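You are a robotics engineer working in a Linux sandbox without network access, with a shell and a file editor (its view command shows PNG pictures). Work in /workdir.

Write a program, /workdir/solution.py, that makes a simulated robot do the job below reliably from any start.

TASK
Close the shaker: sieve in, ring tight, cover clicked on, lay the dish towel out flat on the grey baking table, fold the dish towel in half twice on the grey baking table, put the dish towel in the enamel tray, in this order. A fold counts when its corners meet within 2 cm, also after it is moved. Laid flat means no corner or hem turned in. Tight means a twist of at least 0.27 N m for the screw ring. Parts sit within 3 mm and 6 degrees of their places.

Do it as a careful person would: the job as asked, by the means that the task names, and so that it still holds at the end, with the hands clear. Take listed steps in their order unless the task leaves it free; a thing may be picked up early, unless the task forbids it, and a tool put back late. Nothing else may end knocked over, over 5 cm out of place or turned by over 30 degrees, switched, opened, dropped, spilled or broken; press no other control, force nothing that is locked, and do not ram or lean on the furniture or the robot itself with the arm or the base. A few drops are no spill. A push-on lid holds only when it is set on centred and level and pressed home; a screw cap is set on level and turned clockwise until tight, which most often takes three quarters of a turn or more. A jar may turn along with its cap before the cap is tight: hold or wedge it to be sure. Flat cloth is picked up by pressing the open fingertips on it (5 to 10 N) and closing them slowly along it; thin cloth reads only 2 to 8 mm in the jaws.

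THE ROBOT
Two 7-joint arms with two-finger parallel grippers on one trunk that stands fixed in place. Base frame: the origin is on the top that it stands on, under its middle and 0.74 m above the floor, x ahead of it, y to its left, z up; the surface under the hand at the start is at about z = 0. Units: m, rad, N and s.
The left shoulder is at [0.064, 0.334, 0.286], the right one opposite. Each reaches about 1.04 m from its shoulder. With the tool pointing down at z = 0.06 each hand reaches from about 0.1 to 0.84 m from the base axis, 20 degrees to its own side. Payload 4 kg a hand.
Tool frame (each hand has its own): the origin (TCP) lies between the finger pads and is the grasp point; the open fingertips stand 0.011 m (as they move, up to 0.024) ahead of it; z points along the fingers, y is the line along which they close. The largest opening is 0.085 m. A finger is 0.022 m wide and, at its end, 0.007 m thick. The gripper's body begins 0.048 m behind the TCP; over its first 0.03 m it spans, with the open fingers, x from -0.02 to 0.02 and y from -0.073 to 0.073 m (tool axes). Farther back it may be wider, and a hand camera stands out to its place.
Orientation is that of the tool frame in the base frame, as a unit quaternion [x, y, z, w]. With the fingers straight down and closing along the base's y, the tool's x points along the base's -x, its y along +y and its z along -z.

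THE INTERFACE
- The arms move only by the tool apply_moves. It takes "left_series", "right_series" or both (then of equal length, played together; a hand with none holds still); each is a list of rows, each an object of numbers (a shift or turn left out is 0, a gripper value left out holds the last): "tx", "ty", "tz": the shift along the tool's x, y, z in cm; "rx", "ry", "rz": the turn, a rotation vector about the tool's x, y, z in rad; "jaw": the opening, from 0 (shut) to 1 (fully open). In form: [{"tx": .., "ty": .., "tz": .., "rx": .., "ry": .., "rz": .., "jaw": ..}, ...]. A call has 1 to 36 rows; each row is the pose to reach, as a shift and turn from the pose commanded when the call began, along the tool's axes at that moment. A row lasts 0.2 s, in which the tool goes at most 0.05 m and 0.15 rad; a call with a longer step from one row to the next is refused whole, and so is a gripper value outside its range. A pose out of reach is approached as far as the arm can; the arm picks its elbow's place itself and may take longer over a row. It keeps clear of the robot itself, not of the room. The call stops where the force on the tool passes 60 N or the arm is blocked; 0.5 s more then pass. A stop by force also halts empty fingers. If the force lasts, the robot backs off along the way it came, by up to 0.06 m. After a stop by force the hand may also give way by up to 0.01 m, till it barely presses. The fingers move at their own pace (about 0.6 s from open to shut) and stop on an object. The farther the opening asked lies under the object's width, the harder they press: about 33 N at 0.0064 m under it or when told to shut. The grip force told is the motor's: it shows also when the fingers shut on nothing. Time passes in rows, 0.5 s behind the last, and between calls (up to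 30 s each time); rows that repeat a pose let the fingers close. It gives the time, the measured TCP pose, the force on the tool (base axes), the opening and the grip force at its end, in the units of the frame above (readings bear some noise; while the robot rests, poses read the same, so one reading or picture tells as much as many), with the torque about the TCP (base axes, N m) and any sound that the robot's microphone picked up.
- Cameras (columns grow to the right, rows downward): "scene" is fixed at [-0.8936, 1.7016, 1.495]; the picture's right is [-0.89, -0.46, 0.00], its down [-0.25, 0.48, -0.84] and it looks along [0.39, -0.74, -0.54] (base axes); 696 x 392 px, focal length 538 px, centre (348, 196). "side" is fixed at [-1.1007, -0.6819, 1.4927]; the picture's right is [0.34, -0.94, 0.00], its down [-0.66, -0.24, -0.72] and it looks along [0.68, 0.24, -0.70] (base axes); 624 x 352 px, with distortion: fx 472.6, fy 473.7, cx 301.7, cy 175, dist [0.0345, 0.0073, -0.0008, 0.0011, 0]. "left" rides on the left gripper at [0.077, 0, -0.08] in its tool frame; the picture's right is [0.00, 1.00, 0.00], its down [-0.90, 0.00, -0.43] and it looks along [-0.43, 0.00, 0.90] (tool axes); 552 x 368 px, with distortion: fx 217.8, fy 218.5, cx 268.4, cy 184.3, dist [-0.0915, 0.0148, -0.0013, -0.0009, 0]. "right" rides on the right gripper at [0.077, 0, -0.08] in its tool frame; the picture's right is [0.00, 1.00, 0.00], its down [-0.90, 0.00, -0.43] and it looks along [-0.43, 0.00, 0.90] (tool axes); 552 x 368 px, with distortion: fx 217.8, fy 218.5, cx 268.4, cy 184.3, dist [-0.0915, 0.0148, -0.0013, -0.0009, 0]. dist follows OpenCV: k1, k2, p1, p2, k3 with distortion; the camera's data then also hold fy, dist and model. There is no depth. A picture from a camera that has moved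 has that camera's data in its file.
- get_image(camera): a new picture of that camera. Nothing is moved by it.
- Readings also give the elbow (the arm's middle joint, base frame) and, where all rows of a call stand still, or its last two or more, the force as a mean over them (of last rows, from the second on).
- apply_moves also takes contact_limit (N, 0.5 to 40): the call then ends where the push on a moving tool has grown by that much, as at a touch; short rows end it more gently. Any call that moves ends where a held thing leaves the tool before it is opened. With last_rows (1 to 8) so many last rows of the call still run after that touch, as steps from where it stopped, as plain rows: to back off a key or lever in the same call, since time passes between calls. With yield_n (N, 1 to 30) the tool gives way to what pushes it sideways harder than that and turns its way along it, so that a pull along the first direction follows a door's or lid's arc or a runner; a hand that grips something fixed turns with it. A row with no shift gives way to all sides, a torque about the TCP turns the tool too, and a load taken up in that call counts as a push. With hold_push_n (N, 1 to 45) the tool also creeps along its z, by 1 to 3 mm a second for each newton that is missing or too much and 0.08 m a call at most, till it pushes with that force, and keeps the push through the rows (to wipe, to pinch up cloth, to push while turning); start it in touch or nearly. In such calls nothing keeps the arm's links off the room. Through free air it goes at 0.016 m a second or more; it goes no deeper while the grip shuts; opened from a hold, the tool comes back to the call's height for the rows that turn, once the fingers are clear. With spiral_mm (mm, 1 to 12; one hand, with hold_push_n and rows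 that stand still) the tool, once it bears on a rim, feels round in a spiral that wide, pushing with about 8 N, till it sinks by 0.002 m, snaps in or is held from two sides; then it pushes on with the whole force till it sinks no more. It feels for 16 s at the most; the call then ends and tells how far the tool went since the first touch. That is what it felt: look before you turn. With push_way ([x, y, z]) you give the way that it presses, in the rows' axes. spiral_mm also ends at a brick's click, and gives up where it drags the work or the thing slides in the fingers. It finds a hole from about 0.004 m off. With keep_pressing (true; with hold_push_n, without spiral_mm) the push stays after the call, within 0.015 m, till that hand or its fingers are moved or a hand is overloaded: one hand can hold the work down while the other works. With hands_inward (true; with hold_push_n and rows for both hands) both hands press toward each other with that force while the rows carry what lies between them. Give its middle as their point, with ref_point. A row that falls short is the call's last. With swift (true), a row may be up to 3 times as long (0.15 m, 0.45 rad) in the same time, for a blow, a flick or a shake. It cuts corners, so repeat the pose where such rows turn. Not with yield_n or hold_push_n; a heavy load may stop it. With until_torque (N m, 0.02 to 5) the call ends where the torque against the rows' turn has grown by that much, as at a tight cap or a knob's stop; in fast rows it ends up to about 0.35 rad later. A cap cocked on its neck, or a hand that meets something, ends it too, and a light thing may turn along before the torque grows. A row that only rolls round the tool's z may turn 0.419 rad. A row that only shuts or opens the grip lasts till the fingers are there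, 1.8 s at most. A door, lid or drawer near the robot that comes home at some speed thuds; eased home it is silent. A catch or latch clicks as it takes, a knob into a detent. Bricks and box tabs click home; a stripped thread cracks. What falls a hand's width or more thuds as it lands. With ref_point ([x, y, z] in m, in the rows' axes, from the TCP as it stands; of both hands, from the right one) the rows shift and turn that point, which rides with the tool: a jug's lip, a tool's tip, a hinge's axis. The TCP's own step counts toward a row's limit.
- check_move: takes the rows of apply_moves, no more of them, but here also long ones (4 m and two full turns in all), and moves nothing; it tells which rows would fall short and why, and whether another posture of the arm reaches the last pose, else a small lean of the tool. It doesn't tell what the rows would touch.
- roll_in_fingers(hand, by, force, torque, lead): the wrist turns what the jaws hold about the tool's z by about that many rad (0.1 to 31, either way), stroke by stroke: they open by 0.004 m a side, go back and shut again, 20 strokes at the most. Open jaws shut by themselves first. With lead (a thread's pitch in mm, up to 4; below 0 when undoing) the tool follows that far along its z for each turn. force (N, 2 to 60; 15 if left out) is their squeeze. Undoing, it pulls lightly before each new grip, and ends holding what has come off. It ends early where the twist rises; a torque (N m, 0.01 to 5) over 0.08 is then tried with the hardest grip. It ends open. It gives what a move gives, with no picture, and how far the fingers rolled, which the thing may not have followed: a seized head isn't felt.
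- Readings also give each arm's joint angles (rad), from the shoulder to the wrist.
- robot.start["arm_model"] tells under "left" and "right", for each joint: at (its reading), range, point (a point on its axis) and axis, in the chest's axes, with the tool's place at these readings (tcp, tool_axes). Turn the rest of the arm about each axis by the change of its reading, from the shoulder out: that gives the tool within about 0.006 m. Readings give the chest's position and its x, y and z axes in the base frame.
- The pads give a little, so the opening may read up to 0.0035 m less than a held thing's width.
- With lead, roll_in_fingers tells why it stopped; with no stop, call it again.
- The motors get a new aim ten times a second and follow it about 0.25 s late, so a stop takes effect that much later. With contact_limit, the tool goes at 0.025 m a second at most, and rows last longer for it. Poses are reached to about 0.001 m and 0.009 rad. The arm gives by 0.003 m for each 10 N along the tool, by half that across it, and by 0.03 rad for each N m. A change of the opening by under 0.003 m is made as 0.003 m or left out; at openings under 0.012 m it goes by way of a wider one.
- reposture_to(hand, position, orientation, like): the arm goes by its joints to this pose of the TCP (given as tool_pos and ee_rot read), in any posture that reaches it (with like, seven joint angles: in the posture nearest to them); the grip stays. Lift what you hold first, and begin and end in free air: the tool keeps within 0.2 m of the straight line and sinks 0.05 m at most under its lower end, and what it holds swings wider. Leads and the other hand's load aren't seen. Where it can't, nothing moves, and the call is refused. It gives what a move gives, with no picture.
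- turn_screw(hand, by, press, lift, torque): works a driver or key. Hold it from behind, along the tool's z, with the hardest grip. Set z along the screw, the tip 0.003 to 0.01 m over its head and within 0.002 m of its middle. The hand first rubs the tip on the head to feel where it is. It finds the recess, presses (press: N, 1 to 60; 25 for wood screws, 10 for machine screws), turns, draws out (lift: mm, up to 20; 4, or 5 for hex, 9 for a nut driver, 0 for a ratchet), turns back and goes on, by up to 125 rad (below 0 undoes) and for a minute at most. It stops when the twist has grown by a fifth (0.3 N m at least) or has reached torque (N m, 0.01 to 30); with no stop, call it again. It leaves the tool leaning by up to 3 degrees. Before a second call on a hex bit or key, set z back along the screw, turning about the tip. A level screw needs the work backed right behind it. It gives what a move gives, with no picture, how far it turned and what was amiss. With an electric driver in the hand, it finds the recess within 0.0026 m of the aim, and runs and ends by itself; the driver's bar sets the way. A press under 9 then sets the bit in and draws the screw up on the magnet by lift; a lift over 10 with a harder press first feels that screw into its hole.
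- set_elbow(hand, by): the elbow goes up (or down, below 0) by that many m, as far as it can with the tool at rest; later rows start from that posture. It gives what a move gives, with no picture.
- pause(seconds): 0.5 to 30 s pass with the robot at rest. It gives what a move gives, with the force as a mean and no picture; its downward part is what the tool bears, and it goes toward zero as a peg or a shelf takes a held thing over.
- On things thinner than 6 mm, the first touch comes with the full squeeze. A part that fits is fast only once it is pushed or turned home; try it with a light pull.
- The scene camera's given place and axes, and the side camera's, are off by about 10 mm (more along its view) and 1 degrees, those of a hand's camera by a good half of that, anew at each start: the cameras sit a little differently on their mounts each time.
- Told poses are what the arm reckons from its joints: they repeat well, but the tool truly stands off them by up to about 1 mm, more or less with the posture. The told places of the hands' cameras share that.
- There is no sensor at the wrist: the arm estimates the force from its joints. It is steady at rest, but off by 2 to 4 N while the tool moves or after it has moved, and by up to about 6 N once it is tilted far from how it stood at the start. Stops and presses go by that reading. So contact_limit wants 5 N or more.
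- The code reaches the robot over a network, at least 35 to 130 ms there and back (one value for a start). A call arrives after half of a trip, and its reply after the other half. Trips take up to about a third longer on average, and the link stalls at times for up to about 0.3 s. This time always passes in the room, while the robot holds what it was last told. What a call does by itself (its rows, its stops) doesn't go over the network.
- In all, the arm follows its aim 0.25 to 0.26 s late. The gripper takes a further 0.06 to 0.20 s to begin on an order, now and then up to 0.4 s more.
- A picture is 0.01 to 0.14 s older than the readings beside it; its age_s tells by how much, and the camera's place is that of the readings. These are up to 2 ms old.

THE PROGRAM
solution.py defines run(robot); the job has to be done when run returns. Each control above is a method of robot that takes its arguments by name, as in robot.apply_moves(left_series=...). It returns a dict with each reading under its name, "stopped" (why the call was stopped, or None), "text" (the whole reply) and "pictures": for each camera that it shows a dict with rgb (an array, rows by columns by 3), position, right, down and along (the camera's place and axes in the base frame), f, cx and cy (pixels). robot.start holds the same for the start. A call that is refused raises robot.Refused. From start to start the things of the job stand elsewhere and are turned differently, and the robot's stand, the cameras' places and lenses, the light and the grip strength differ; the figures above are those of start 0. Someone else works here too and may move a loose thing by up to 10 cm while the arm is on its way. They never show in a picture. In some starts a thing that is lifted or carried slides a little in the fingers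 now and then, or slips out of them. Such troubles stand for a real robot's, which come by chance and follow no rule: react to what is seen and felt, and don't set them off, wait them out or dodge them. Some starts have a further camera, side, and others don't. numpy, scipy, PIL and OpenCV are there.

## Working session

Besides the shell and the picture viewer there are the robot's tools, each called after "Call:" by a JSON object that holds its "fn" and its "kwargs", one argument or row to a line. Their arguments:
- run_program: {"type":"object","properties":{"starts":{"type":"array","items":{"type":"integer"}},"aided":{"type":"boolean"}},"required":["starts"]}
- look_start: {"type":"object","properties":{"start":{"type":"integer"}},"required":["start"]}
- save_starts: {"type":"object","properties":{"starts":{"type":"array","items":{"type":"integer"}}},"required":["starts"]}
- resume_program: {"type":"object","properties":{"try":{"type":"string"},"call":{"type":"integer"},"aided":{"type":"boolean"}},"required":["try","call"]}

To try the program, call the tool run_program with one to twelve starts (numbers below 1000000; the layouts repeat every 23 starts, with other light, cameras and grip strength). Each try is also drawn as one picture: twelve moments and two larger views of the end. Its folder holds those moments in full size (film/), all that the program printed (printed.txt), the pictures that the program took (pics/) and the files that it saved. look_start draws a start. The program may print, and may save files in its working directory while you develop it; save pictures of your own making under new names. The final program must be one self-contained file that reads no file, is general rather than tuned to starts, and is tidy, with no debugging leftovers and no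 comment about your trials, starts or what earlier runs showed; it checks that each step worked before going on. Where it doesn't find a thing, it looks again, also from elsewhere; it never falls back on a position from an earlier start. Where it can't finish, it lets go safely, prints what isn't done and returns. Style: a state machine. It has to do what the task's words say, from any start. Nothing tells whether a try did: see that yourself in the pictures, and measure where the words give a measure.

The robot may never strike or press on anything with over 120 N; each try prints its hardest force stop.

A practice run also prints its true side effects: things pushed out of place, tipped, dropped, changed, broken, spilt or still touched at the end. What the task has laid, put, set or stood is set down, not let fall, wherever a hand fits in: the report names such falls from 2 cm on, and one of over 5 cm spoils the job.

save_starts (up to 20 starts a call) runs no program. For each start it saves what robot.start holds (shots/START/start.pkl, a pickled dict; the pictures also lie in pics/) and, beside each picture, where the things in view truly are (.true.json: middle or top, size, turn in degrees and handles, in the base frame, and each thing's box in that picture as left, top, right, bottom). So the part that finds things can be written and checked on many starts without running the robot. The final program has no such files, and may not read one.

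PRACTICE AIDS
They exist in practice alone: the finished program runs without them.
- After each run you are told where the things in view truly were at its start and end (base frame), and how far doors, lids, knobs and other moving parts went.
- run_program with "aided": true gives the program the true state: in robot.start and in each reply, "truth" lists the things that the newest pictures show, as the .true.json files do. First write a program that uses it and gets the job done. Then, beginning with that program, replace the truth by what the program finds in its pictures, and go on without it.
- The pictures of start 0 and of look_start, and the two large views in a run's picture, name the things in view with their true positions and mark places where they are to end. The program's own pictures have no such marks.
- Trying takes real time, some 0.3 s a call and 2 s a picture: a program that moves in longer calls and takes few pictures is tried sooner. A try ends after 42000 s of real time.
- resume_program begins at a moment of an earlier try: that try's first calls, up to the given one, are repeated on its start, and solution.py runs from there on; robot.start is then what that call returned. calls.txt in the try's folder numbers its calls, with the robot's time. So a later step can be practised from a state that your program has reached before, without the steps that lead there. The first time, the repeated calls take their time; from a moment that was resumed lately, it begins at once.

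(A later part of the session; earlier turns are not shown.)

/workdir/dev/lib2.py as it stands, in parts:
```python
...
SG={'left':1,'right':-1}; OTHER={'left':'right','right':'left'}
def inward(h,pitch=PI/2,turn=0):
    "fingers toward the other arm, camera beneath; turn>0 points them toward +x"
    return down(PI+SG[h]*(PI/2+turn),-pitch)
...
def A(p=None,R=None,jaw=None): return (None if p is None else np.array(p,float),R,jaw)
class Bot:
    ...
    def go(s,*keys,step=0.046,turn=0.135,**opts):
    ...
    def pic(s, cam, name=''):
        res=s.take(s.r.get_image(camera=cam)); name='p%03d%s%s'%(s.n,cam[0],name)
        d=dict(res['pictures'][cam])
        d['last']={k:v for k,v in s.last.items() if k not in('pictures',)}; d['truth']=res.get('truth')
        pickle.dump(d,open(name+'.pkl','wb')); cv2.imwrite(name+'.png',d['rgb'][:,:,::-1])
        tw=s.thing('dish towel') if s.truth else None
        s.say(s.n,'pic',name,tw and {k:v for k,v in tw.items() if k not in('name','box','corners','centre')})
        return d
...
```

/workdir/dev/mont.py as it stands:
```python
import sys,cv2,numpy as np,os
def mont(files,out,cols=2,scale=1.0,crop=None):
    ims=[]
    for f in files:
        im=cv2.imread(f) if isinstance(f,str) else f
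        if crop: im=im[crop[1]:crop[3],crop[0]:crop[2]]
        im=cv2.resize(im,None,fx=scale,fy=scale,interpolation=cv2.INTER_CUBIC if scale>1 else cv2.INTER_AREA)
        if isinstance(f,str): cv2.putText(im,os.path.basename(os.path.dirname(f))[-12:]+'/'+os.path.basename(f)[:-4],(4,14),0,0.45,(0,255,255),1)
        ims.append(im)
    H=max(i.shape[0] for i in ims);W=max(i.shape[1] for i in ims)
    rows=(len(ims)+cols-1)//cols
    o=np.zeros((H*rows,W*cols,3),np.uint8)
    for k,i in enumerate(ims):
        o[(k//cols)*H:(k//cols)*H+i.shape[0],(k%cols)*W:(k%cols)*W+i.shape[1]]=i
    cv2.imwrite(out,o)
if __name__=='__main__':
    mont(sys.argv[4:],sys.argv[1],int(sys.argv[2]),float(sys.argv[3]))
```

```bash
cd /workdir; d=$(ls -d runs/* | tail -1); echo $d; cut -c1-220 $d/log.txt; python3 dev/mont.py v/m.png 4 0.8 $d/p0*.png
```

```text
runs/008_start0
1 pic p001s {'top_z': 0.067, 'own_corners': [[0.36, -0.272, 0.046], [0.621, 0.086, 0.001], [0.358, 0.265, 0.044], [0.604, -0.081, 0.002]], 'lies_open': 0.54}
2 go t=74.3(30) r [0.499, -0.159, 0.25] F[-0.8, 0.4, 0.6] w0.0509 g0
3 pic p003rtop {'top_z': 0.064, 'own_corners': [[0.351, -0.288, 0.001], [0.621, 0.086, 0.001], [0.358, 0.265, 0.044], [0.604, -0.081, 0.002]], 'lies_open': 0.56}
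4 go t=76.5(19) r [0.592, -0.075, 0.081] F[-0.7, 0.0, 1.0] w0.0397 g0
5 pic p005rabove {'top_z': 0.064, 'own_corners': [[0.351, -0.288, 0.001], [0.621, 0.086, 0.001], [0.358, 0.265, 0.044], [0.604, -0.081, 0.002]], 'lies_open': 0.56}
6 go t=77.5(9) r [0.592, -0.074, 0.025] F[-0.8, 0.8, 0.8] w0.0397 g0
7 raw t=79.1(14) r [0.593, -0.074, 0.025] F[-1.5, -0.5, 8.2] w0.0256 g2
8 pic p008rhalf {'top_z': 0.064, 'own_corners': [[0.35, -0.29, 0.001], [0.621, 0.086, 0.001], [0.358, 0.265, 0.044], [0.609, -0.077, 0.003]], 'lies_open': 0.57}
9 raw t=80.3(11) r [0.592, -0.074, 0.025] F[-0.9, 0.4, 7.7] w0.0120 g1
10 pic p010rmore {'top_z': 0.064, 'own_corners': [[0.356, -0.292, 0.001], [0.621, 0.086, 0.001], [0.358, 0.265, 0.044], [0.603, -0.078, 0.001]], 'lies_open': 0.55}
11 raw t=85.9(71) r [0.593, -0.074, 0.025] F[-1.3, 0.0, 7.6] w0.0029 g4
12 pic p012rshut {'top_z': 0.064, 'own_corners': [[0.363, -0.293, 0.001], [0.621, 0.087, 0.001], [0.358, 0.265, 0.044], [0.6, -0.081, 0.001]], 'lies_open': 0.55}
13 go t=87.2(14) r [0.591, -0.076, 0.067] F[-1.6, 0.6, 0.6] w0.0019 g32
14 pic p014rup {'top_z': 0.064, 'own_corners': [[0.363, -0.293, 0.001], [0.621, 0.087, 0.001], [0.358, 0.265, 0.044], [0.597, -0.083, 0.041]], 'lies_open': 0.55}
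15 go t=90.5(37) l [0.551, 0.161, 0.399] F[-0.2, 0.9, -1.9] w0.0016 g33 r [0.551, -0.261, 0.4] F[-2.3, 2.2, -0.7] w0.0019 g33
16 pic p016lhang {'top_z': 0.415, 'own_corners': [[0.527, -0.281, 0.066], [0.557, 0.167, 0.101], [0.551, 0.171, 0.388], [0.551, -0.255, 0.373]], 'lies_open': 0.17}
17 pic p017rhang {'top_z': 0.415, 'own_corners': [[0.527, -0.279, 0.065], [0.552, 0.169, 0.101], [0.551, 0.171, 0.388], [0.551, -0.255, 0.372]], 'lies_open': 0.16}
18 pic p018shang {'top_z': 0.415, 'own_corners': [[0.53, -0.278, 0.065], [0.546, 0.172, 0.102], [0.551, 0.171, 0.388], [0.551, -0.255, 0.372]], 'lies_open': 0.16}
```

View /workdir/v/m.png

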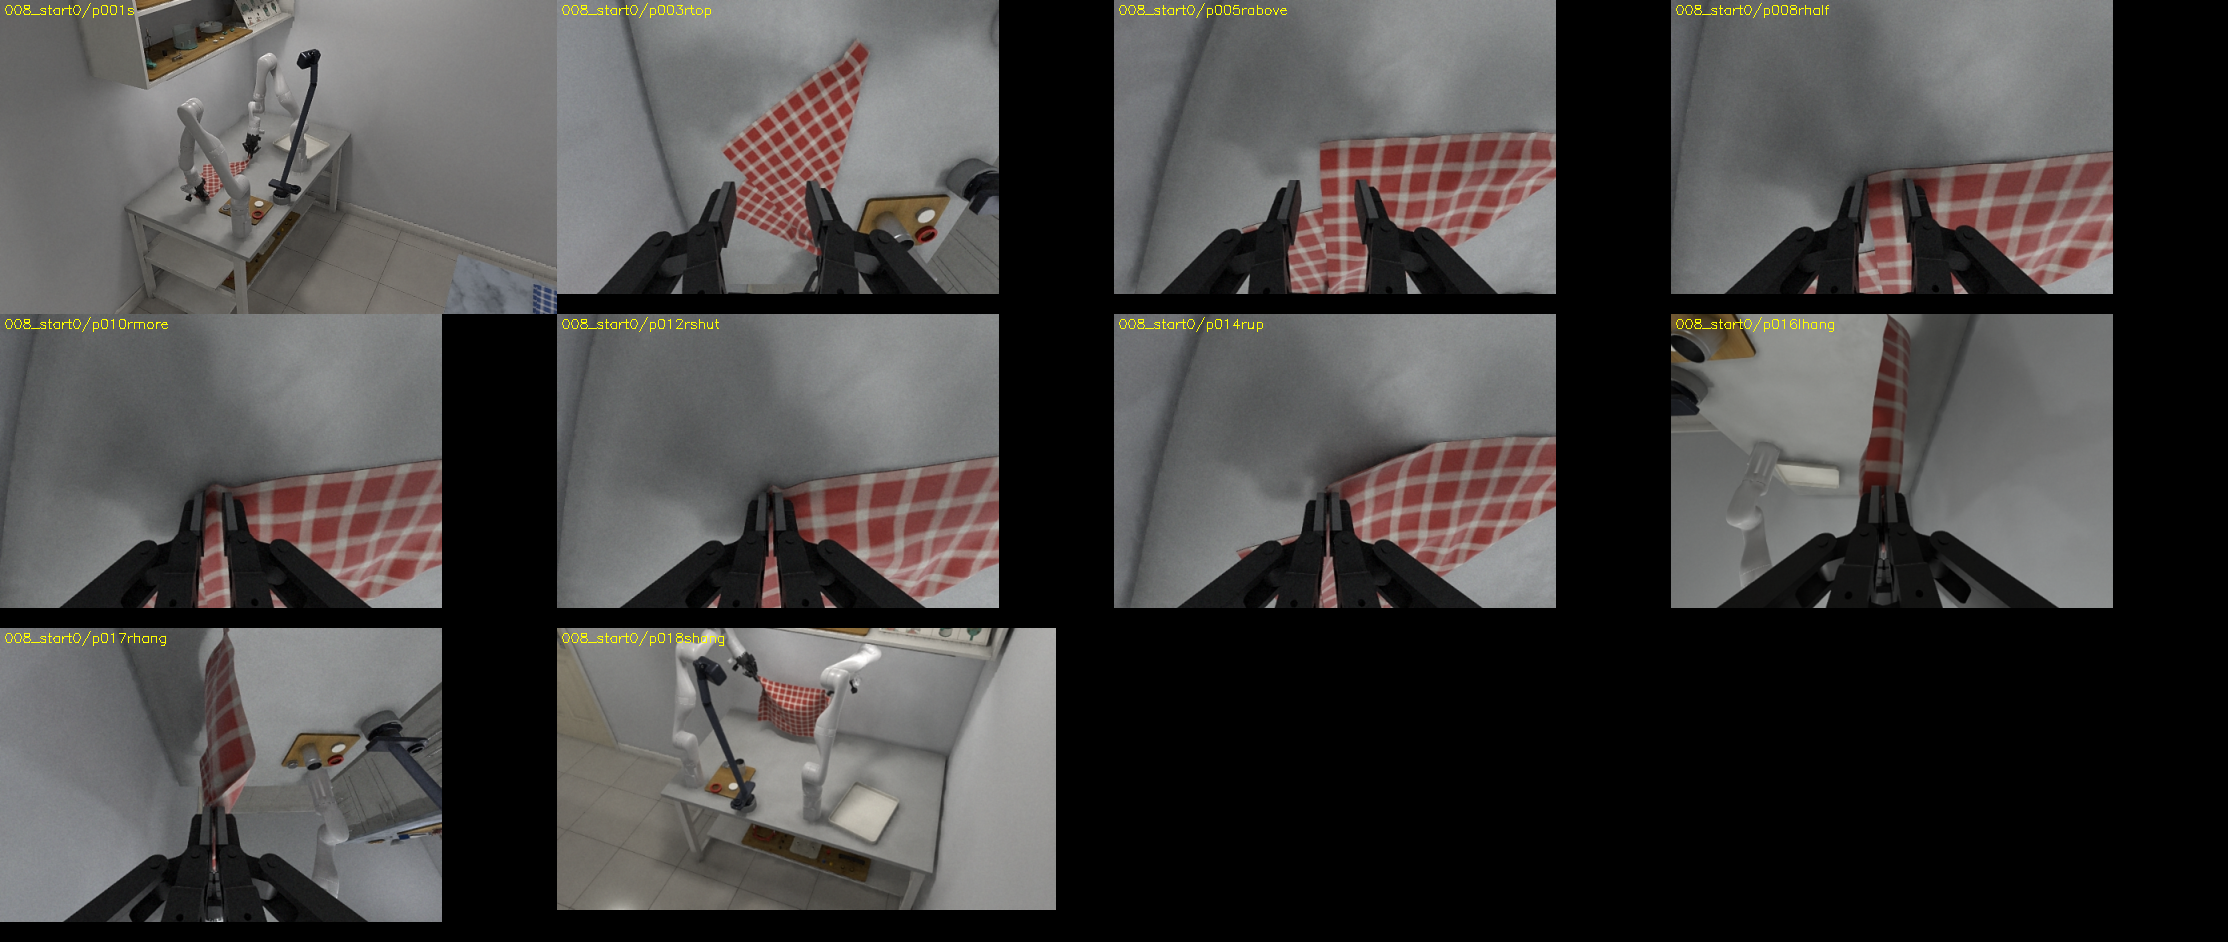

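```bash
cd /workdir; ls; ls runs dev; cat dev/lib2.py; cat dev/geo.py
```

```text
dev
pics
runs
shots
solution.py
start0
v
dev:
geo.py
lib0.py
lib1.py
lib2.py
mont.py
t1.py

runs:
003_start0
004_start0
005_start0
005_start10
005_start2
005_start7
006_start0
006_start2
007_start0
007_start2
008_start0
import math, time, pickle, os
import numpy as np, cv2
from scipy.spatial.transform import Rotation as Rot
from scipy.optimize import least_squares
PI=math.pi
DOWN = np.diag([-1.0, 1.0, -1.0])
def rz(a): return Rot.from_rotvec([0,0,a]).as_matrix()
def ry(a): return Rot.from_rotvec([0,a,0]).as_matrix()
def rx(a): return Rot.from_rotvec([a,0,0]).as_matrix()
def down(yaw=0.0, pitch=0.0): return rz(yaw) @ DOWN @ ry(pitch)
def unit(v): v=np.array(v,float); return v/np.linalg.norm(v)
CAM_T=np.array([0.077,0,-0.08]); CAM_PITCH=0.4455
SH={'left':np.array([0.06,0.33]),'right':np.array([0.06,-0.33])}
SG={'left':1,'right':-1}; OTHER={'left':'right','right':'left'}
def inward(h,pitch=PI/2,turn=0):
    "fingers toward the other arm, camera beneath; turn>0 points them toward +x"
    return down(PI+SG[h]*(PI/2+turn),-pitch)
def clearance(p,R):
    pts=[(p-R[:,2]*0.31,0.06),(p-R[:,2]*0.2,0.05),(p-R[:,2]*0.1,0.045),(p+R@[0.077,0,-0.08],0.025),(p+R@[0.06,0,-0.17],0.04),(p+R@[0,0.06,-0.06],0.015),(p+R@[0,-0.06,-0.06],0.015)]
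    return min(min(np.hypot(max(0,0.405-c[0]),max(0,0.745-c[2])),0.73-c[0],c[2],c[1]+0.925)-r for c,r in pts)
def natyaw(h,p,yaw,bias=0):
    az=math.atan2(p[1]-SH[h][1],p[0]-SH[h][0])+PI+bias
    return az+((yaw-az+PI/2)%PI-PI/2)
class Kin:
    def __init__(s, start, h):
        m=start['arm_model'][h]; c=np.array(start['chest position'])
        s.at=np.array(m['at']); s.rng=np.array(m['range']); s.pt=np.array(m['point'])+c
        s.ax=np.array(m['axis']); s.ax/=np.linalg.norm(s.ax,axis=1)[:,None]
        s.tcp=np.array(m['tcp'])+c; s.R=Rot.from_matrix(np.array(m['tool_axes']).T).as_matrix()
    def fk(s,q):
        R=np.eye(3); t=np.zeros(3); pts=[]
        Rs=Rot.from_rotvec(s.ax*(np.array(q)-s.at)[:,None]).as_matrix()
        for i in range(7):
            pts.append(R@s.pt[i]+t)
            t=t+R@(s.pt[i]-Rs[i]@s.pt[i]); R=R@Rs[i]
        return R@s.tcp+t, R@s.R, np.array(pts)
    def ik(s,p,R,seeds=3):
        best=None; rng=np.random.default_rng(0)
        az=math.atan2(p[1]-s.pt[0][1],p[0]-s.pt[0][0])
        for k in range(seeds):
            q0=np.array([az*s.ax[0][2],0.5,0,1.6,0,1.0,[0,2,-2][k%3]])
            lo,hi=s.rng[:,0]+0.05,s.rng[:,1]-0.05; lo[5]=0.05
            q0=np.clip(q0,lo+.01,hi-.01)
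            def f(q):
                a,A,_=s.fk(q)
                return np.r_[(a-p)*10,Rot.from_matrix(A.T@R).as_rotvec()*3,q*[0,0.002,0.02,0,0.004,0,0.002]]
            r=least_squares(f,q0,bounds=(lo,hi))
            if best is None or r.cost<best.cost: best=r
        return best.x,np.linalg.norm(best.fun[:6])/10
def tip_ahead(w): return 0.011+0.013*(1-(w/0.085)**2)
def A(p=None,R=None,jaw=None): return (None if p is None else np.array(p,float),R,jaw)
class Bot:
    def __init__(s, robot):
        s.r = robot; s.last = robot.start; s.n=0
        st=robot.start if 'arm_model' in robot.start else pickle.load(open('/workdir/shots/0/start.pkl','rb'))
        s.kin={h:Kin(st,h) for h in('left','right')}
        s.truth=robot.start.get('truth'); s.f=open('log.txt','a',buffering=1)
    def say(s,*a): print(*a,file=s.f)
    def thing(s,name): return next((t for t in s.truth if t['name']==name),None)
    def corners(s): return np.array(s.thing('dish towel')['own_corners'])
    def pose(s, h): return np.array(s.last[h+'_tool_pos']), Rot.from_quat(s.last[h+'_ee_rot']).as_matrix()
    def take(s, res):
        s.n+=1
        if 'left_tool_pos' in res: s.last = res
        if res.get('truth'): s.truth=res['truth']
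        return res
    def log(s,tag,res,hs,t):
        s.say(s.n,tag,'t=%.1f(%d)'%(res['time'],time.time()-t),*['%s %s F%s w%.4f g%.0f'%(h[0],np.round(s.pose(h)[0],3).tolist(), res[h+'_force'], res[h+'_gripper_width'],res[h+'_gripper_force']) for h in hs])
        for l in res['text'].split('\n'):
            if not l.startswith(('time:','left_','right_','chest','left joints','right joints','stops so')): s.say('    |',l)
    def raw(s,**k):
        t=time.time(); res=s.take(s.r.apply_moves(**k)); s.log('raw',res,[h for h in('left','right') if h+'_series' in k],t); return res
    def go(s,*keys,step=0.046,turn=0.135,**opts):
        hs=sorted({h for k in keys for h in k if h in SG})
        cur={h:s.pose(h) for h in hs}; rows={h:[] for h in hs}
        for ki,k in enumerate(keys):
            seg={}; n=k.get('rows',1)
            for h in hs:
                p,R=cur[h]; q,Q,j=k.get(h,(None,None,None))
                q=p if q is None else q; Q=R if Q is None else Q
                rv=Rot.from_matrix(R.T@Q).as_rotvec(); seg[h]=(p,R,q,rv,j); cur[h]=(q,Q)
                n=max(n,math.ceil(max(np.linalg.norm(q-p)/k.get('step',step),np.linalg.norm(rv)/turn)))
            w=[1.0]*n
            if n>=3 and ki==len(keys)-1: w=w[:-1]+[0.7,0.3]
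            if n>=3 and ki==0: w=[0.3,0.7]+w[1:]
            for u in np.cumsum(w)/sum(w):
                for h in hs:
                    p,R,q,rv,j=seg[h]; rows[h].append((p+(q-p)*u,R@Rot.from_rotvec(rv*u).as_matrix(),j))
        for h in hs:
            for p,R,j in rows[h]:
                if clearance(p,R)<0.01: raise RuntimeError('clearance %s %s %.3f'%(h,p,clearance(p,R)))
        n=len(rows[hs[0]]); size=math.ceil(n/math.ceil(n/36))
        for k in range(0,n,size):
            args={}
            for h in hs:
                p0,R0=s.pose(h); out=[]
                for p,R,j in rows[h][k:k+size]:
                    d=dict(zip(('tx','ty','tz','rx','ry','rz'),map(float,np.r_[R0.T@(p-p0)*100,Rot.from_matrix(R0.T@R).as_rotvec()])))
                    if j is not None: d['jaw']=float(j)
                    out.append(d)
                args[h+'_series']=out
            t=time.time(); res=s.take(s.r.apply_moves(**args,**opts)); s.log('go',res,hs,t)
            if res['stopped'] and 'contact_limit' not in opts or 'out of reach' in res['text']:
                s.say(res['left_joint angles'],res['right_joint angles']); s.pic('scene','err'); raise RuntimeError('stopped')
        return res
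    def jump(s,h,p,R):
        q,e=s.kin[h].ik(np.array(p,float),R); t=time.time()
        res=s.take(s.r.reposture_to(hand=h,position=[float(v) for v in p],orientation=Rot.from_matrix(R).as_quat().tolist(),like=q.tolist()))
        s.log('jump',res,[h],t); s.say('    q',np.round(q,2),round(e,4),res[h+'_joint angles'])
        return res
    def pic(s, cam, name=''):
        res=s.take(s.r.get_image(camera=cam)); name='p%03d%s%s'%(s.n,cam[0],name)
        d=dict(res['pictures'][cam])
        d['last']={k:v for k,v in s.last.items() if k not in('pictures',)}; d['truth']=res.get('truth')
        pickle.dump(d,open(name+'.pkl','wb')); cv2.imwrite(name+'.png',d['rgb'][:,:,::-1])
        tw=s.thing('dish towel') if s.truth else None
        s.say(s.n,'pic',name,tw and {k:v for k,v in tw.items() if k not in('name','box','corners','centre')})
        return d
    def pinch(b,w=0.04,push=7,n=2,bias=0,via=True,**spots):
        S={h:(np.array(v[0])[:2],down(natyaw(h,v[0],v[1],bias*SG[h]))) for h,v in spots.items()}
        b.go({h:A([*xy,0.09],R,w/0.085) for h,(xy,R) in S.items()},{h:A([*xy,tip_ahead(w)+0.005],R) for h,(xy,R) in S.items()})
        b.raw(**{h+'_series':[{}]*2+[{'jaw':w/0.085*(1-i/n)} for i in range(1,n+1)] for h in S},hold_push_n=push)
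import numpy as np, cv2, pickle
def KD(p):
    K=np.array([[p['f'],0,p['cx']],[0,p.get('fy',p['f']),p['cy']],[0,0,1.]]); D=np.array(p.get('dist',np.zeros(5)),float)
    return K,D
def axes(p): return np.column_stack([p['right'],p['down'],p['along']])
def ray(p,uv):
    K,D=KD(p); n=cv2.undistortPoints(np.array(uv,float).reshape(-1,1,2),K,D).reshape(-1,2)
    d=np.c_[n,np.ones(len(n))]@axes(p).T
    return d/np.linalg.norm(d,axis=1)[:,None]
def proj(p,X):
    K,D=KD(p); c=(np.array(X,float).reshape(-1,3)-p['position'])@axes(p)
    return cv2.projectPoints(c,np.zeros(3),np.zeros(3),K,D)[0].reshape(-1,2)
def tri(obs):
    A=np.zeros((3,3));b=np.zeros(3)
    for p,uv in obs:
        d=ray(p,uv)[0]; M=np.eye(3)-np.outer(d,d); A+=M; b+=M@p['position']
    return np.linalg.solve(A,b)
def onz(p,uv,z):
    d=ray(p,uv); return p['position']+d*((z-p['position'][2])/d[:,2])[:,None]
```

```bash
cd /workdir; diff dev/lib2.py solution.py; cat runs/008_start0/calls.txt | tail -30; cat runs/008_start0/log.txt | tail -40
```

```text
122a123,144
> def run(robot):
>     b=Bot(robot); b.pic('scene')
>     b.go({'right':A(jaw=0.6)},{'right':A([0.38,-0.3,0.14])},{'right':A([0.50,-0.16,0.25],inward('right',0.0))})
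>     b.pic('right','top')
>     oc=b.corners(); B=oc[3][:2]; e=unit(oc[2][:2]-B); n=np.array([-e[1],e[0]])
>     if n@(oc[0][:2]-B)<0: n=-n
>     g=B+e*0.012+n*0.006; R=down(math.atan2(e[1],e[0])); w=0.04
>     b.go({'right':A([*g,0.08],R,w/0.085)}); b.pic('right','above')
>     b.go({'right':A([*g,tip_ahead(w)+0.004])})
>     b.raw(right_series=[{}]*3+[{'jaw':0.3}],hold_push_n=7); b.pic('right','half')
>     b.raw(right_series=[{'jaw':0.15}],hold_push_n=7); b.pic('right','more')
>     b.raw(right_series=[{'jaw':0.0}],hold_push_n=7); b.pic('right','shut')
>     b.go({'right':A([*g,0.07],jaw=0)}); b.pic('right','up')
>     S=0.21; y0=-0.05
>     b.go({'right':A([0.55,-0.15,0.2]),'left':A([0.45,0.2,0.2])},{h:A([0.55,y0+SG[h]*S,0.40],inward(h,0.6)) for h in SG})
>     b.pic('left','hang'); b.pic('right','hang');b.pic('side','hang')
>     b.go({h:A([0.65,y0+SG[h]*S,0.34]) for h in SG},{h:A([0.56,y0+SG[h]*S,0.22]) for h in SG},{h:A([0.36,y0+SG[h]*S,0.06],inward(h,0.1)) for h in SG},{h:A([0.32,y0+SG[h]*S,0.035],inward(h,0.0)) for h in SG})
>     b.pic('left','laid'); b.pic('right','laid')
>     b.go({h:A(jaw=0.4) for h in SG},{h:A([0.31,y0+SG[h]*(S+0.01),0.08]) for h in SG})
>     b.pic('left','free'); b.pic('right','free')
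>     b.go({'left':A([0.42,0.35,0.25],jaw=1),'right':A([0.48,-0.12,0.3],down(PI/2,0.44),1)})
>     b.pic('right','top')
26 60.5 s apply_moves
27 60.6 s get_image
28 63.3 s apply_moves
29 63.4 s get_image
30 67.1 s apply_moves
31 67.1 s get_image
32 67.2 s get_image
33 67.3 s get_image
34 70.7 s apply_moves
35 70.7 s get_image
36 70.8 s get_image
37 70.8 s get_image
38 70.9 s get_image
39 74.3 s apply_moves
40 74.4 s get_image
41 76.5 s apply_moves
42 76.6 s get_image
43 77.5 s apply_moves
44 79.1 s apply_moves
45 79.2 s get_image
46 80.3 s apply_moves
47 80.4 s get_image
48 85.9 s apply_moves
49 86.0 s get_image
50 87.2 s apply_moves
51 87.3 s get_image
52 90.5 s apply_moves
53 90.5 s get_image
54 90.6 s get_image
55 90.7 s get_image
1 pic p001s {'top_z': 0.067, 'own_corners': [[0.36, -0.272, 0.046], [0.621, 0.086, 0.001], [0.358, 0.265, 0.044], [0.604, -0.081, 0.002]], 'lies_open': 0.54}
2 go t=74.3(30) r [0.499, -0.159, 0.25] F[-0.8, 0.4, 0.6] w0.0509 g0
3 pic p003rtop {'top_z': 0.064, 'own_corners': [[0.351, -0.288, 0.001], [0.621, 0.086, 0.001], [0.358, 0.265, 0.044], [0.604, -0.081, 0.002]], 'lies_open': 0.56}
4 go t=76.5(19) r [0.592, -0.075, 0.081] F[-0.7, 0.0, 1.0] w0.0397 g0
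5 pic p005rabove {'top_z': 0.064, 'own_corners': [[0.351, -0.288, 0.001], [0.621, 0.086, 0.001], [0.358, 0.265, 0.044], [0.604, -0.081, 0.002]], 'lies_open': 0.56}
6 go t=77.5(9) r [0.592, -0.074, 0.025] F[-0.8, 0.8, 0.8] w0.0397 g0
7 raw t=79.1(14) r [0.593, -0.074, 0.025] F[-1.5, -0.5, 8.2] w0.0256 g2
8 pic p008rhalf {'top_z': 0.064, 'own_corners': [[0.35, -0.29, 0.001], [0.621, 0.086, 0.001], [0.358, 0.265, 0.044], [0.609, -0.077, 0.003]], 'lies_open': 0.57}
9 raw t=80.3(11) r [0.592, -0.074, 0.025] F[-0.9, 0.4, 7.7] w0.0120 g1
10 pic p010rmore {'top_z': 0.064, 'own_corners': [[0.356, -0.292, 0.001], [0.621, 0.086, 0.001], [0.358, 0.265, 0.044], [0.603, -0.078, 0.001]], 'lies_open': 0.55}
11 raw t=85.9(71) r [0.593, -0.074, 0.025] F[-1.3, 0.0, 7.6] w0.0029 g4
12 pic p012rshut {'top_z': 0.064, 'own_corners': [[0.363, -0.293, 0.001], [0.621, 0.087, 0.001], [0.358, 0.265, 0.044], [0.6, -0.081, 0.001]], 'lies_open': 0.55}
13 go t=87.2(14) r [0.591, -0.076, 0.067] F[-1.6, 0.6, 0.6] w0.0019 g32
14 pic p014rup {'top_z': 0.064, 'own_corners': [[0.363, -0.293, 0.001], [0.621, 0.087, 0.001], [0.358, 0.265, 0.044], [0.597, -0.083, 0.041]], 'lies_open': 0.55}
15 go t=90.5(37) l [0.551, 0.161, 0.399] F[-0.2, 0.9, -1.9] w0.0016 g33 r [0.551, -0.261, 0.4] F[-2.3, 2.2, -0.7] w0.0019 g33
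16 pic p016lhang {'top_z': 0.415, 'own_corners': [[0.527, -0.281, 0.066], [0.557, 0.167, 0.101], [0.551, 0.171, 0.388], [0.551, -0.255, 0.373]], 'lies_open': 0.17}
17 pic p017rhang {'top_z': 0.415, 'own_corners': [[0.527, -0.279, 0.065], [0.552, 0.169, 0.101], [0.551, 0.171, 0.388], [0.551, -0.255, 0.372]], 'lies_open': 0.16}
18 pic p018shang {'top_z': 0.415, 'own_corners': [[0.53, -0.278, 0.065], [0.546, 0.172, 0.102], [0.551, 0.171, 0.388], [0.551, -0.255, 0.372]], 'lies_open': 0.16}
```

```bash
cd /workdir; sed -i 's/(p+R@\[0,0.06,-0.06\],0.015),(p+R@\[0,-0.06,-0.06\],0.015)/(p+R@[0,0.045,-0.06],0.015),(p+R@[0,-0.045,-0.06],0.015)/; s/(p-R\[:,2\]\*0.31,0.06)/(p-R[:,2]*0.31,0.055)/' dev/lib2.py
python3 - <<'E'
import json
for s in (0,1,2):
    d=json.load(open(f'shots/{s}/pics/000_scene.true.json')) if False else None
import glob
print(glob.glob('shots/0/pics/*'))
d=json.load(open(glob.glob('shots/0/pics/*scene*.true.json')[0]))
print(json.dumps(d)[:3000])
E
cat dev/lib2.py > solution.py; cat >> solution.py <<'E'
def run(robot):
    b=Bot(robot); b.pic('scene')
    S=0.212; y0=0.0
    b.go({h:A([0.645,y0+SG[h]*S,0.36],inward(h,0.5)) for h in SG})
    b.go({h:A([0.645,y0+SG[h]*S,0.32]) for h in SG},{h:A([0.55,y0+SG[h]*S,0.19]) for h in SG},{h:A([0.38,y0+SG[h]*S,0.06],inward(h,0.1)) for h in SG},{h:A([0.33,y0+SG[h]*S,0.032],inward(h,0.0)) for h in SG})
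    b.pic('left','laid'); b.pic('right','laid')
    b.go({h:A(jaw=0.3) for h in SG},{h:A() for h in SG})
    b.pic('left','open'); b.pic('right','open')
    b.go({h:A([0.325,y0+SG[h]*(S+0.005),0.09]) for h in SG})
    b.pic('left','free'); b.pic('right','free')
    b.go({h:A([0.48,SG[h]*0.22,0.25],inward(h,0.0),1) for h in SG})
    b.pic('right','top'); b.pic('left','top')
E
```

```text
['shots/0/pics/000_scene.png', 'shots/0/pics/000_left.json', 'shots/0/pics/000_left.png', 'shots/0/pics/000_side.true.json', 'shots/0/pics/000_scene.json', 'shots/0/pics/000_scene.true.json', 'shots/0/pics/000_right.true.json', 'shots/0/pics/000_right.png', 'shots/0/pics/000_left.true.json', 'shots/0/pics/000_side.json', 'shots/0/pics/000_right.json', 'shots/0/pics/000_side.png']
{"time_s": 0.0, "things": [{"name": "sieve top", "centre": [0.218, 0.227, 0.022], "size": [0.052, 0.052, 0.019], "yaw": -108.0, "tilt": 0, "foot_top_z": [0.012, 0.031], "box": [277, 255, 288, 264]}, {"name": "screw ring", "centre": [0.04, 0.197, 0.02], "size": [0.061, 0.061, 0.015], "yaw": 28.0, "tilt": 0, "foot_top_z": [0.012, 0.027], "box": [315, 263, 329, 275]}, {"name": "dust cover", "centre": [0.08, 0.115, 0.019], "size": [0.049, 0.049, 0.013], "yaw": -90.0, "tilt": 0, "foot_top_z": [0.012, 0.025], "box": [318, 251, 329, 260]}, {"name": "dish towel", "centre": [0.241, -0.214, 0.027], "corners": [[0.115, -0.237, 0.003], [0.339, -0.291, 0.001], [0.323, -0.165, 0.029], [0.103, -0.17, 0.003]], "top_z": 0.088, "own_corners": [[0.339, -0.291, 0.001], [0.203, -0.223, 0.001], [0.115, -0.237, 0.003], [0.339, -0.244, 0.043]], "lies_open": 0.16, "box": [309, 193, 354, 224]}, {"name": "grey baking table", "top": [0.33, -0.23, 0.0], "size": [1.39, 0.8], "yaw": 90.0}, {"name": "towel tray", "top": [0.156, -0.574, 0.004],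 "size": [0.244, 0.304], "yaw": -103.0}, {"name": "enamel tray", "centre": [0.156, -0.574, 0.014], "size": [0.25, 0.31, 0.028], "yaw": -103.0, "tilt": 0, "foot_top_z": [0.0, 0.028], "box": [341, 165, 412, 202]}]}
```

Call:
{"fn": "resume_program", "kwargs": {
  "try": "runs/008_start0",
  "call": 55,
  "aided": true
}}

```text
start 0: the program ran to its end; ended at 100 s after 14 calls; force stops 0; side effects: none; picture: runs/009_start0/film.png
truly, at the start (base frame, m): sieve top middle [0.218, 0.227, 0.022], turned -108.0 degrees; screw ring middle [0.04, 0.197, 0.02], turned 28.0 degrees; dust cover middle [0.08, 0.115, 0.019], turned -90.0 degrees; dish towel middle [0.241, -0.214, 0.027], its own corners [[0.339, -0.291, 0.001], [0.203, -0.223, 0.001], [0.115, -0.237, 0.003], [0.339, -0.244, 0.043]], 16% lying open; grey baking table top [0.33, -0.23, 0.0], turned 90.0 degrees; towel tray top [0.156, -0.574, 0.004], turned -103.0 degrees; enamel tray middle [0.156, -0.574, 0.014], turned -103.0 degrees
truly, at the end (base frame, m): sieve top middle [0.218, 0.227, 0.022], turned -108.0 degrees; screw ring middle [0.04, 0.197, 0.02], turned 28.0 degrees; dust cover middle [0.08, 0.115, 0.019], turned -90.0 degrees; dish towel middle [0.464, -0.007, 0.001], its own corners [[0.627, -0.261, 0.001], [0.637, 0.233, 0.001], [0.301, 0.244, 0.001], [0.291, -0.233, 0.013]], 100% lying open; grey baking table top [0.33, -0.23, 0.0], turned 90.0 degrees; towel tray top [0.156, -0.574, 0.004], turned -103.0 degrees; shaker can middle [0.195, 0.125, 0.055], turned -90.0 degrees; small drying board middle [0.135, 0.16, 0.006], turned -90.0 degrees
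```

```bash
cd /workdir; ls runs runs/009_start0; cat runs/009_start0/log.txt; tail -16 runs/009_start0/calls.txt; python3 dev/mont.py v/m.png 2 1 runs/009_start0/p0*{laid,open,free,top}.png
```

```text
runs:
003_start0
004_start0
005_start0
005_start10
005_start2
005_start7
006_start0
006_start2
007_start0
007_start2
008_start0
009_start0

runs/009_start0:
calls.txt
film
film.png
log.txt
p001s.pkl
p001s.png
p004llaid.pkl
p004llaid.png
p005rlaid.pkl
p005rlaid.png
p007lopen.pkl
p007lopen.png
p008ropen.pkl
p008ropen.png
p010lfree.pkl
p010lfree.png
p011rfree.pkl
p011rfree.png
p013rtop.pkl
p013rtop.png
p014ltop.pkl
p014ltop.png
pics
printed.txt
solution.py
1 pic p001s {'top_z': 0.415, 'own_corners': [[0.534, -0.28, 0.065], [0.541, 0.176, 0.104], [0.551, 0.171, 0.389], [0.551, -0.255, 0.372]], 'lies_open': 0.16}
2 go t=92.5(23) l [0.645, 0.213, 0.361] F[0.0, 0.3, -0.2] w0.0016 g32 r [0.645, -0.211, 0.36] F[-2.0, 0.0, -0.3] w0.0019 g34
3 go t=95.4(49) l [0.331, 0.212, 0.032] F[0.7, -0.4, 3.3] w0.0016 g33 r [0.328, -0.212, 0.035] F[0.9, -0.6, 2.2] w0.0019 g33
4 pic p004llaid {'top_z': 0.041, 'own_corners': [[0.627, -0.261, 0.001], [0.637, 0.234, 0.001], [0.33, 0.227, 0.029], [0.327, -0.223, 0.009]], 'lies_open': 0.95}
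5 pic p005rlaid {'top_z': 0.041, 'own_corners': [[0.627, -0.261, 0.001], [0.637, 0.234, 0.001], [0.33, 0.227, 0.029], [0.327, -0.223, 0.009]], 'lies_open': 0.95}
6 go t=96.7(15) l [0.331, 0.212, 0.031] F[0.3, -0.7, 2.0] w0.0256 g0 r [0.328, -0.212, 0.035] F[0.4, -0.8, 1.8] w0.0259 g0
7 pic p007lopen {'top_z': 0.037, 'own_corners': [[0.627, -0.261, 0.001], [0.637, 0.234, 0.001], [0.326, 0.225, 0.03], [0.332, -0.227, 0.024]], 'lies_open': 0.96}
8 pic p008ropen {'top_z': 0.037, 'own_corners': [[0.627, -0.261, 0.001], [0.637, 0.234, 0.001], [0.326, 0.225, 0.03], [0.333, -0.227, 0.023]], 'lies_open': 0.96}
9 go t=97.8(11) l [0.326, 0.217, 0.091] F[0.1, 0.5, 0.1] w0.0256 g0 r [0.325, -0.218, 0.09] F[-1.5, -0.7, -0.2] w0.0259 g0
10 pic p010lfree {'top_z': 0.013, 'own_corners': [[0.627, -0.261, 0.001], [0.637, 0.233, 0.001], [0.301, 0.244, 0.001], [0.291, -0.233, 0.013]], 'lies_open': 1.0}
11 pic p011rfree {'top_z': 0.013, 'own_corners': [[0.627, -0.261, 0.001], [0.637, 0.233, 0.001], [0.301, 0.244, 0.001], [0.291, -0.233, 0.013]], 'lies_open': 1.0}
12 go t=99.9(7) l [0.48, 0.22, 0.249] F[0.5, -0.2, -0.1] w0.0851 g0 r [0.48, -0.219, 0.25] F[-1.7, -1.1, 0.5] w0.0851 g0
13 pic p013rtop {'top_z': 0.013, 'own_corners': [[0.627, -0.261, 0.001], [0.637, 0.233, 0.001], [0.301, 0.244, 0.001], [0.291, -0.233, 0.013]], 'lies_open': 1.0}
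14 pic p014ltop {'top_z': 0.013, 'own_corners': [[0.627, -0.261, 0.001], [0.637, 0.233, 0.001], [0.301, 0.244, 0.001], [0.291, -0.233, 0.013]], 'lies_open': 1.0}
54 90.6 s get_image
55 90.7 s get_image
56 90.7 s get_image
57 92.5 s apply_moves
58 95.4 s apply_moves
59 95.5 s get_image
60 95.5 s get_image
61 96.7 s apply_moves
62 96.7 s get_image
63 96.8 s get_image
64 97.8 s apply_moves
65 97.8 s get_image
66 97.9 s get_image
67 99.9 s apply_moves
68 99.9 s get_image
69 100.0 s get_image
```

View /workdir/v/m.png

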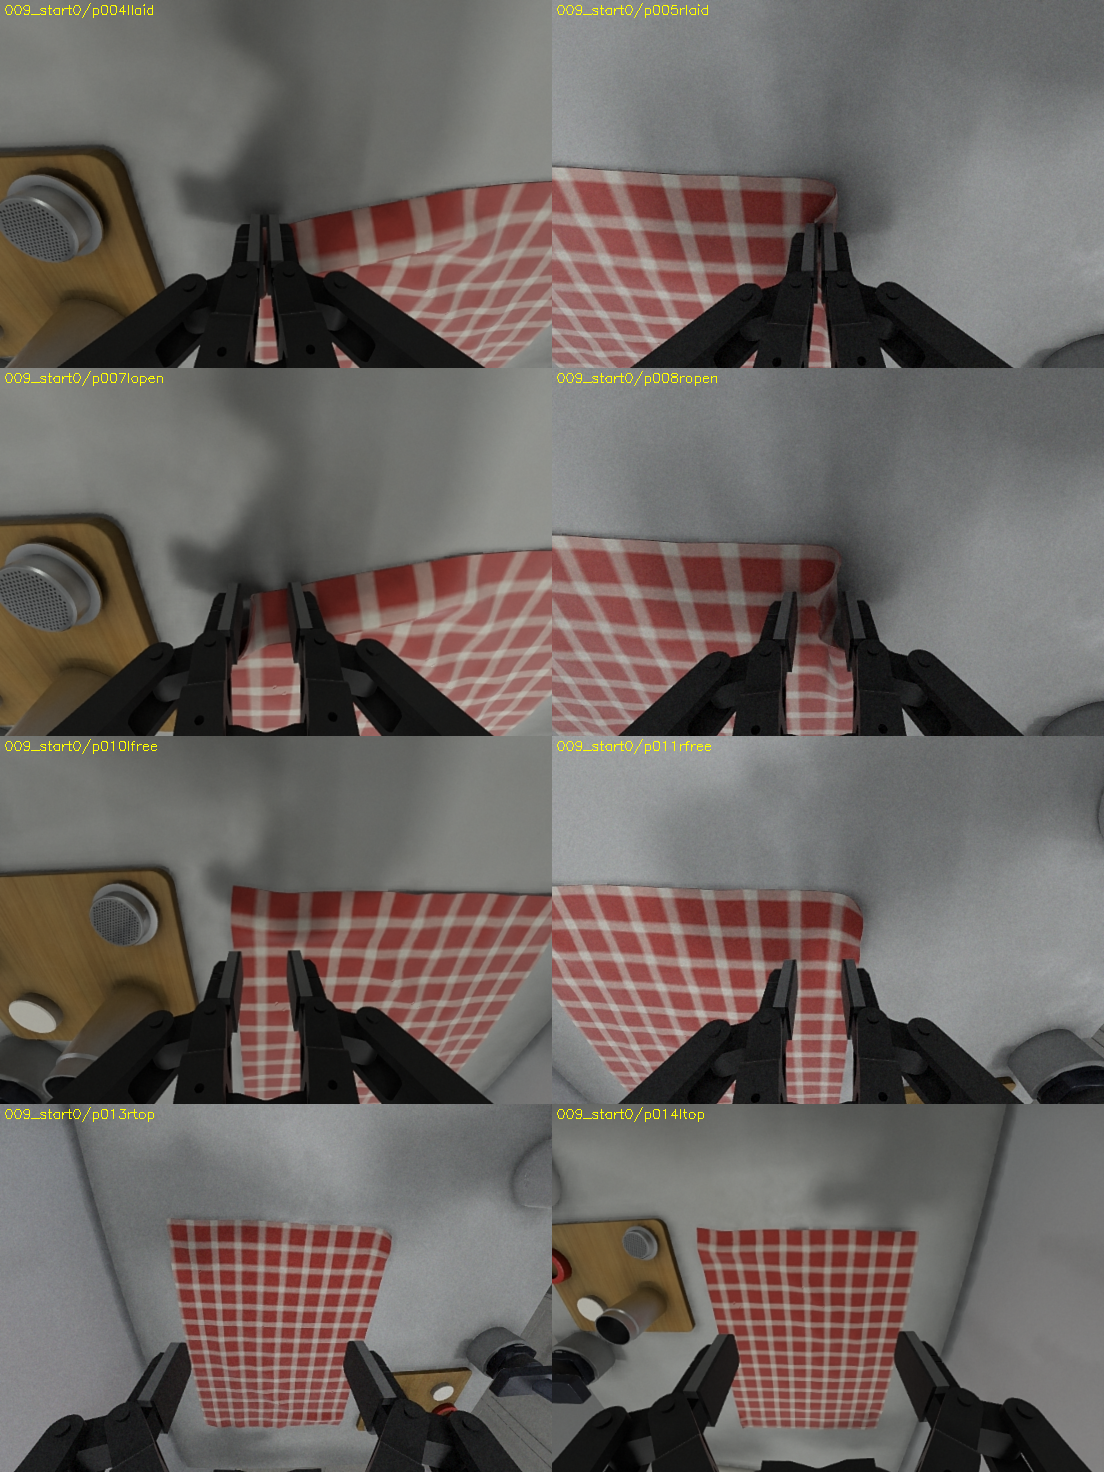

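```bash
cd /workdir; python3 - <<'E'
import cv2,numpy as np
a=cv2.imread('runs/009_start0/p011rfree.png')[110:250,210:370]
b=cv2.imread('runs/009_start0/p013rtop.png')[95:165,335:415]
cv2.imwrite('v/m.png',np.hstack([cv2.resize(a,None,fx=4,fy=4,interpolation=cv2.INTER_CUBIC),cv2.resize(b,None,fx=8,fy=8,interpolation=cv2.INTER_CUBIC)]))
E
```

```text
(no output)
```

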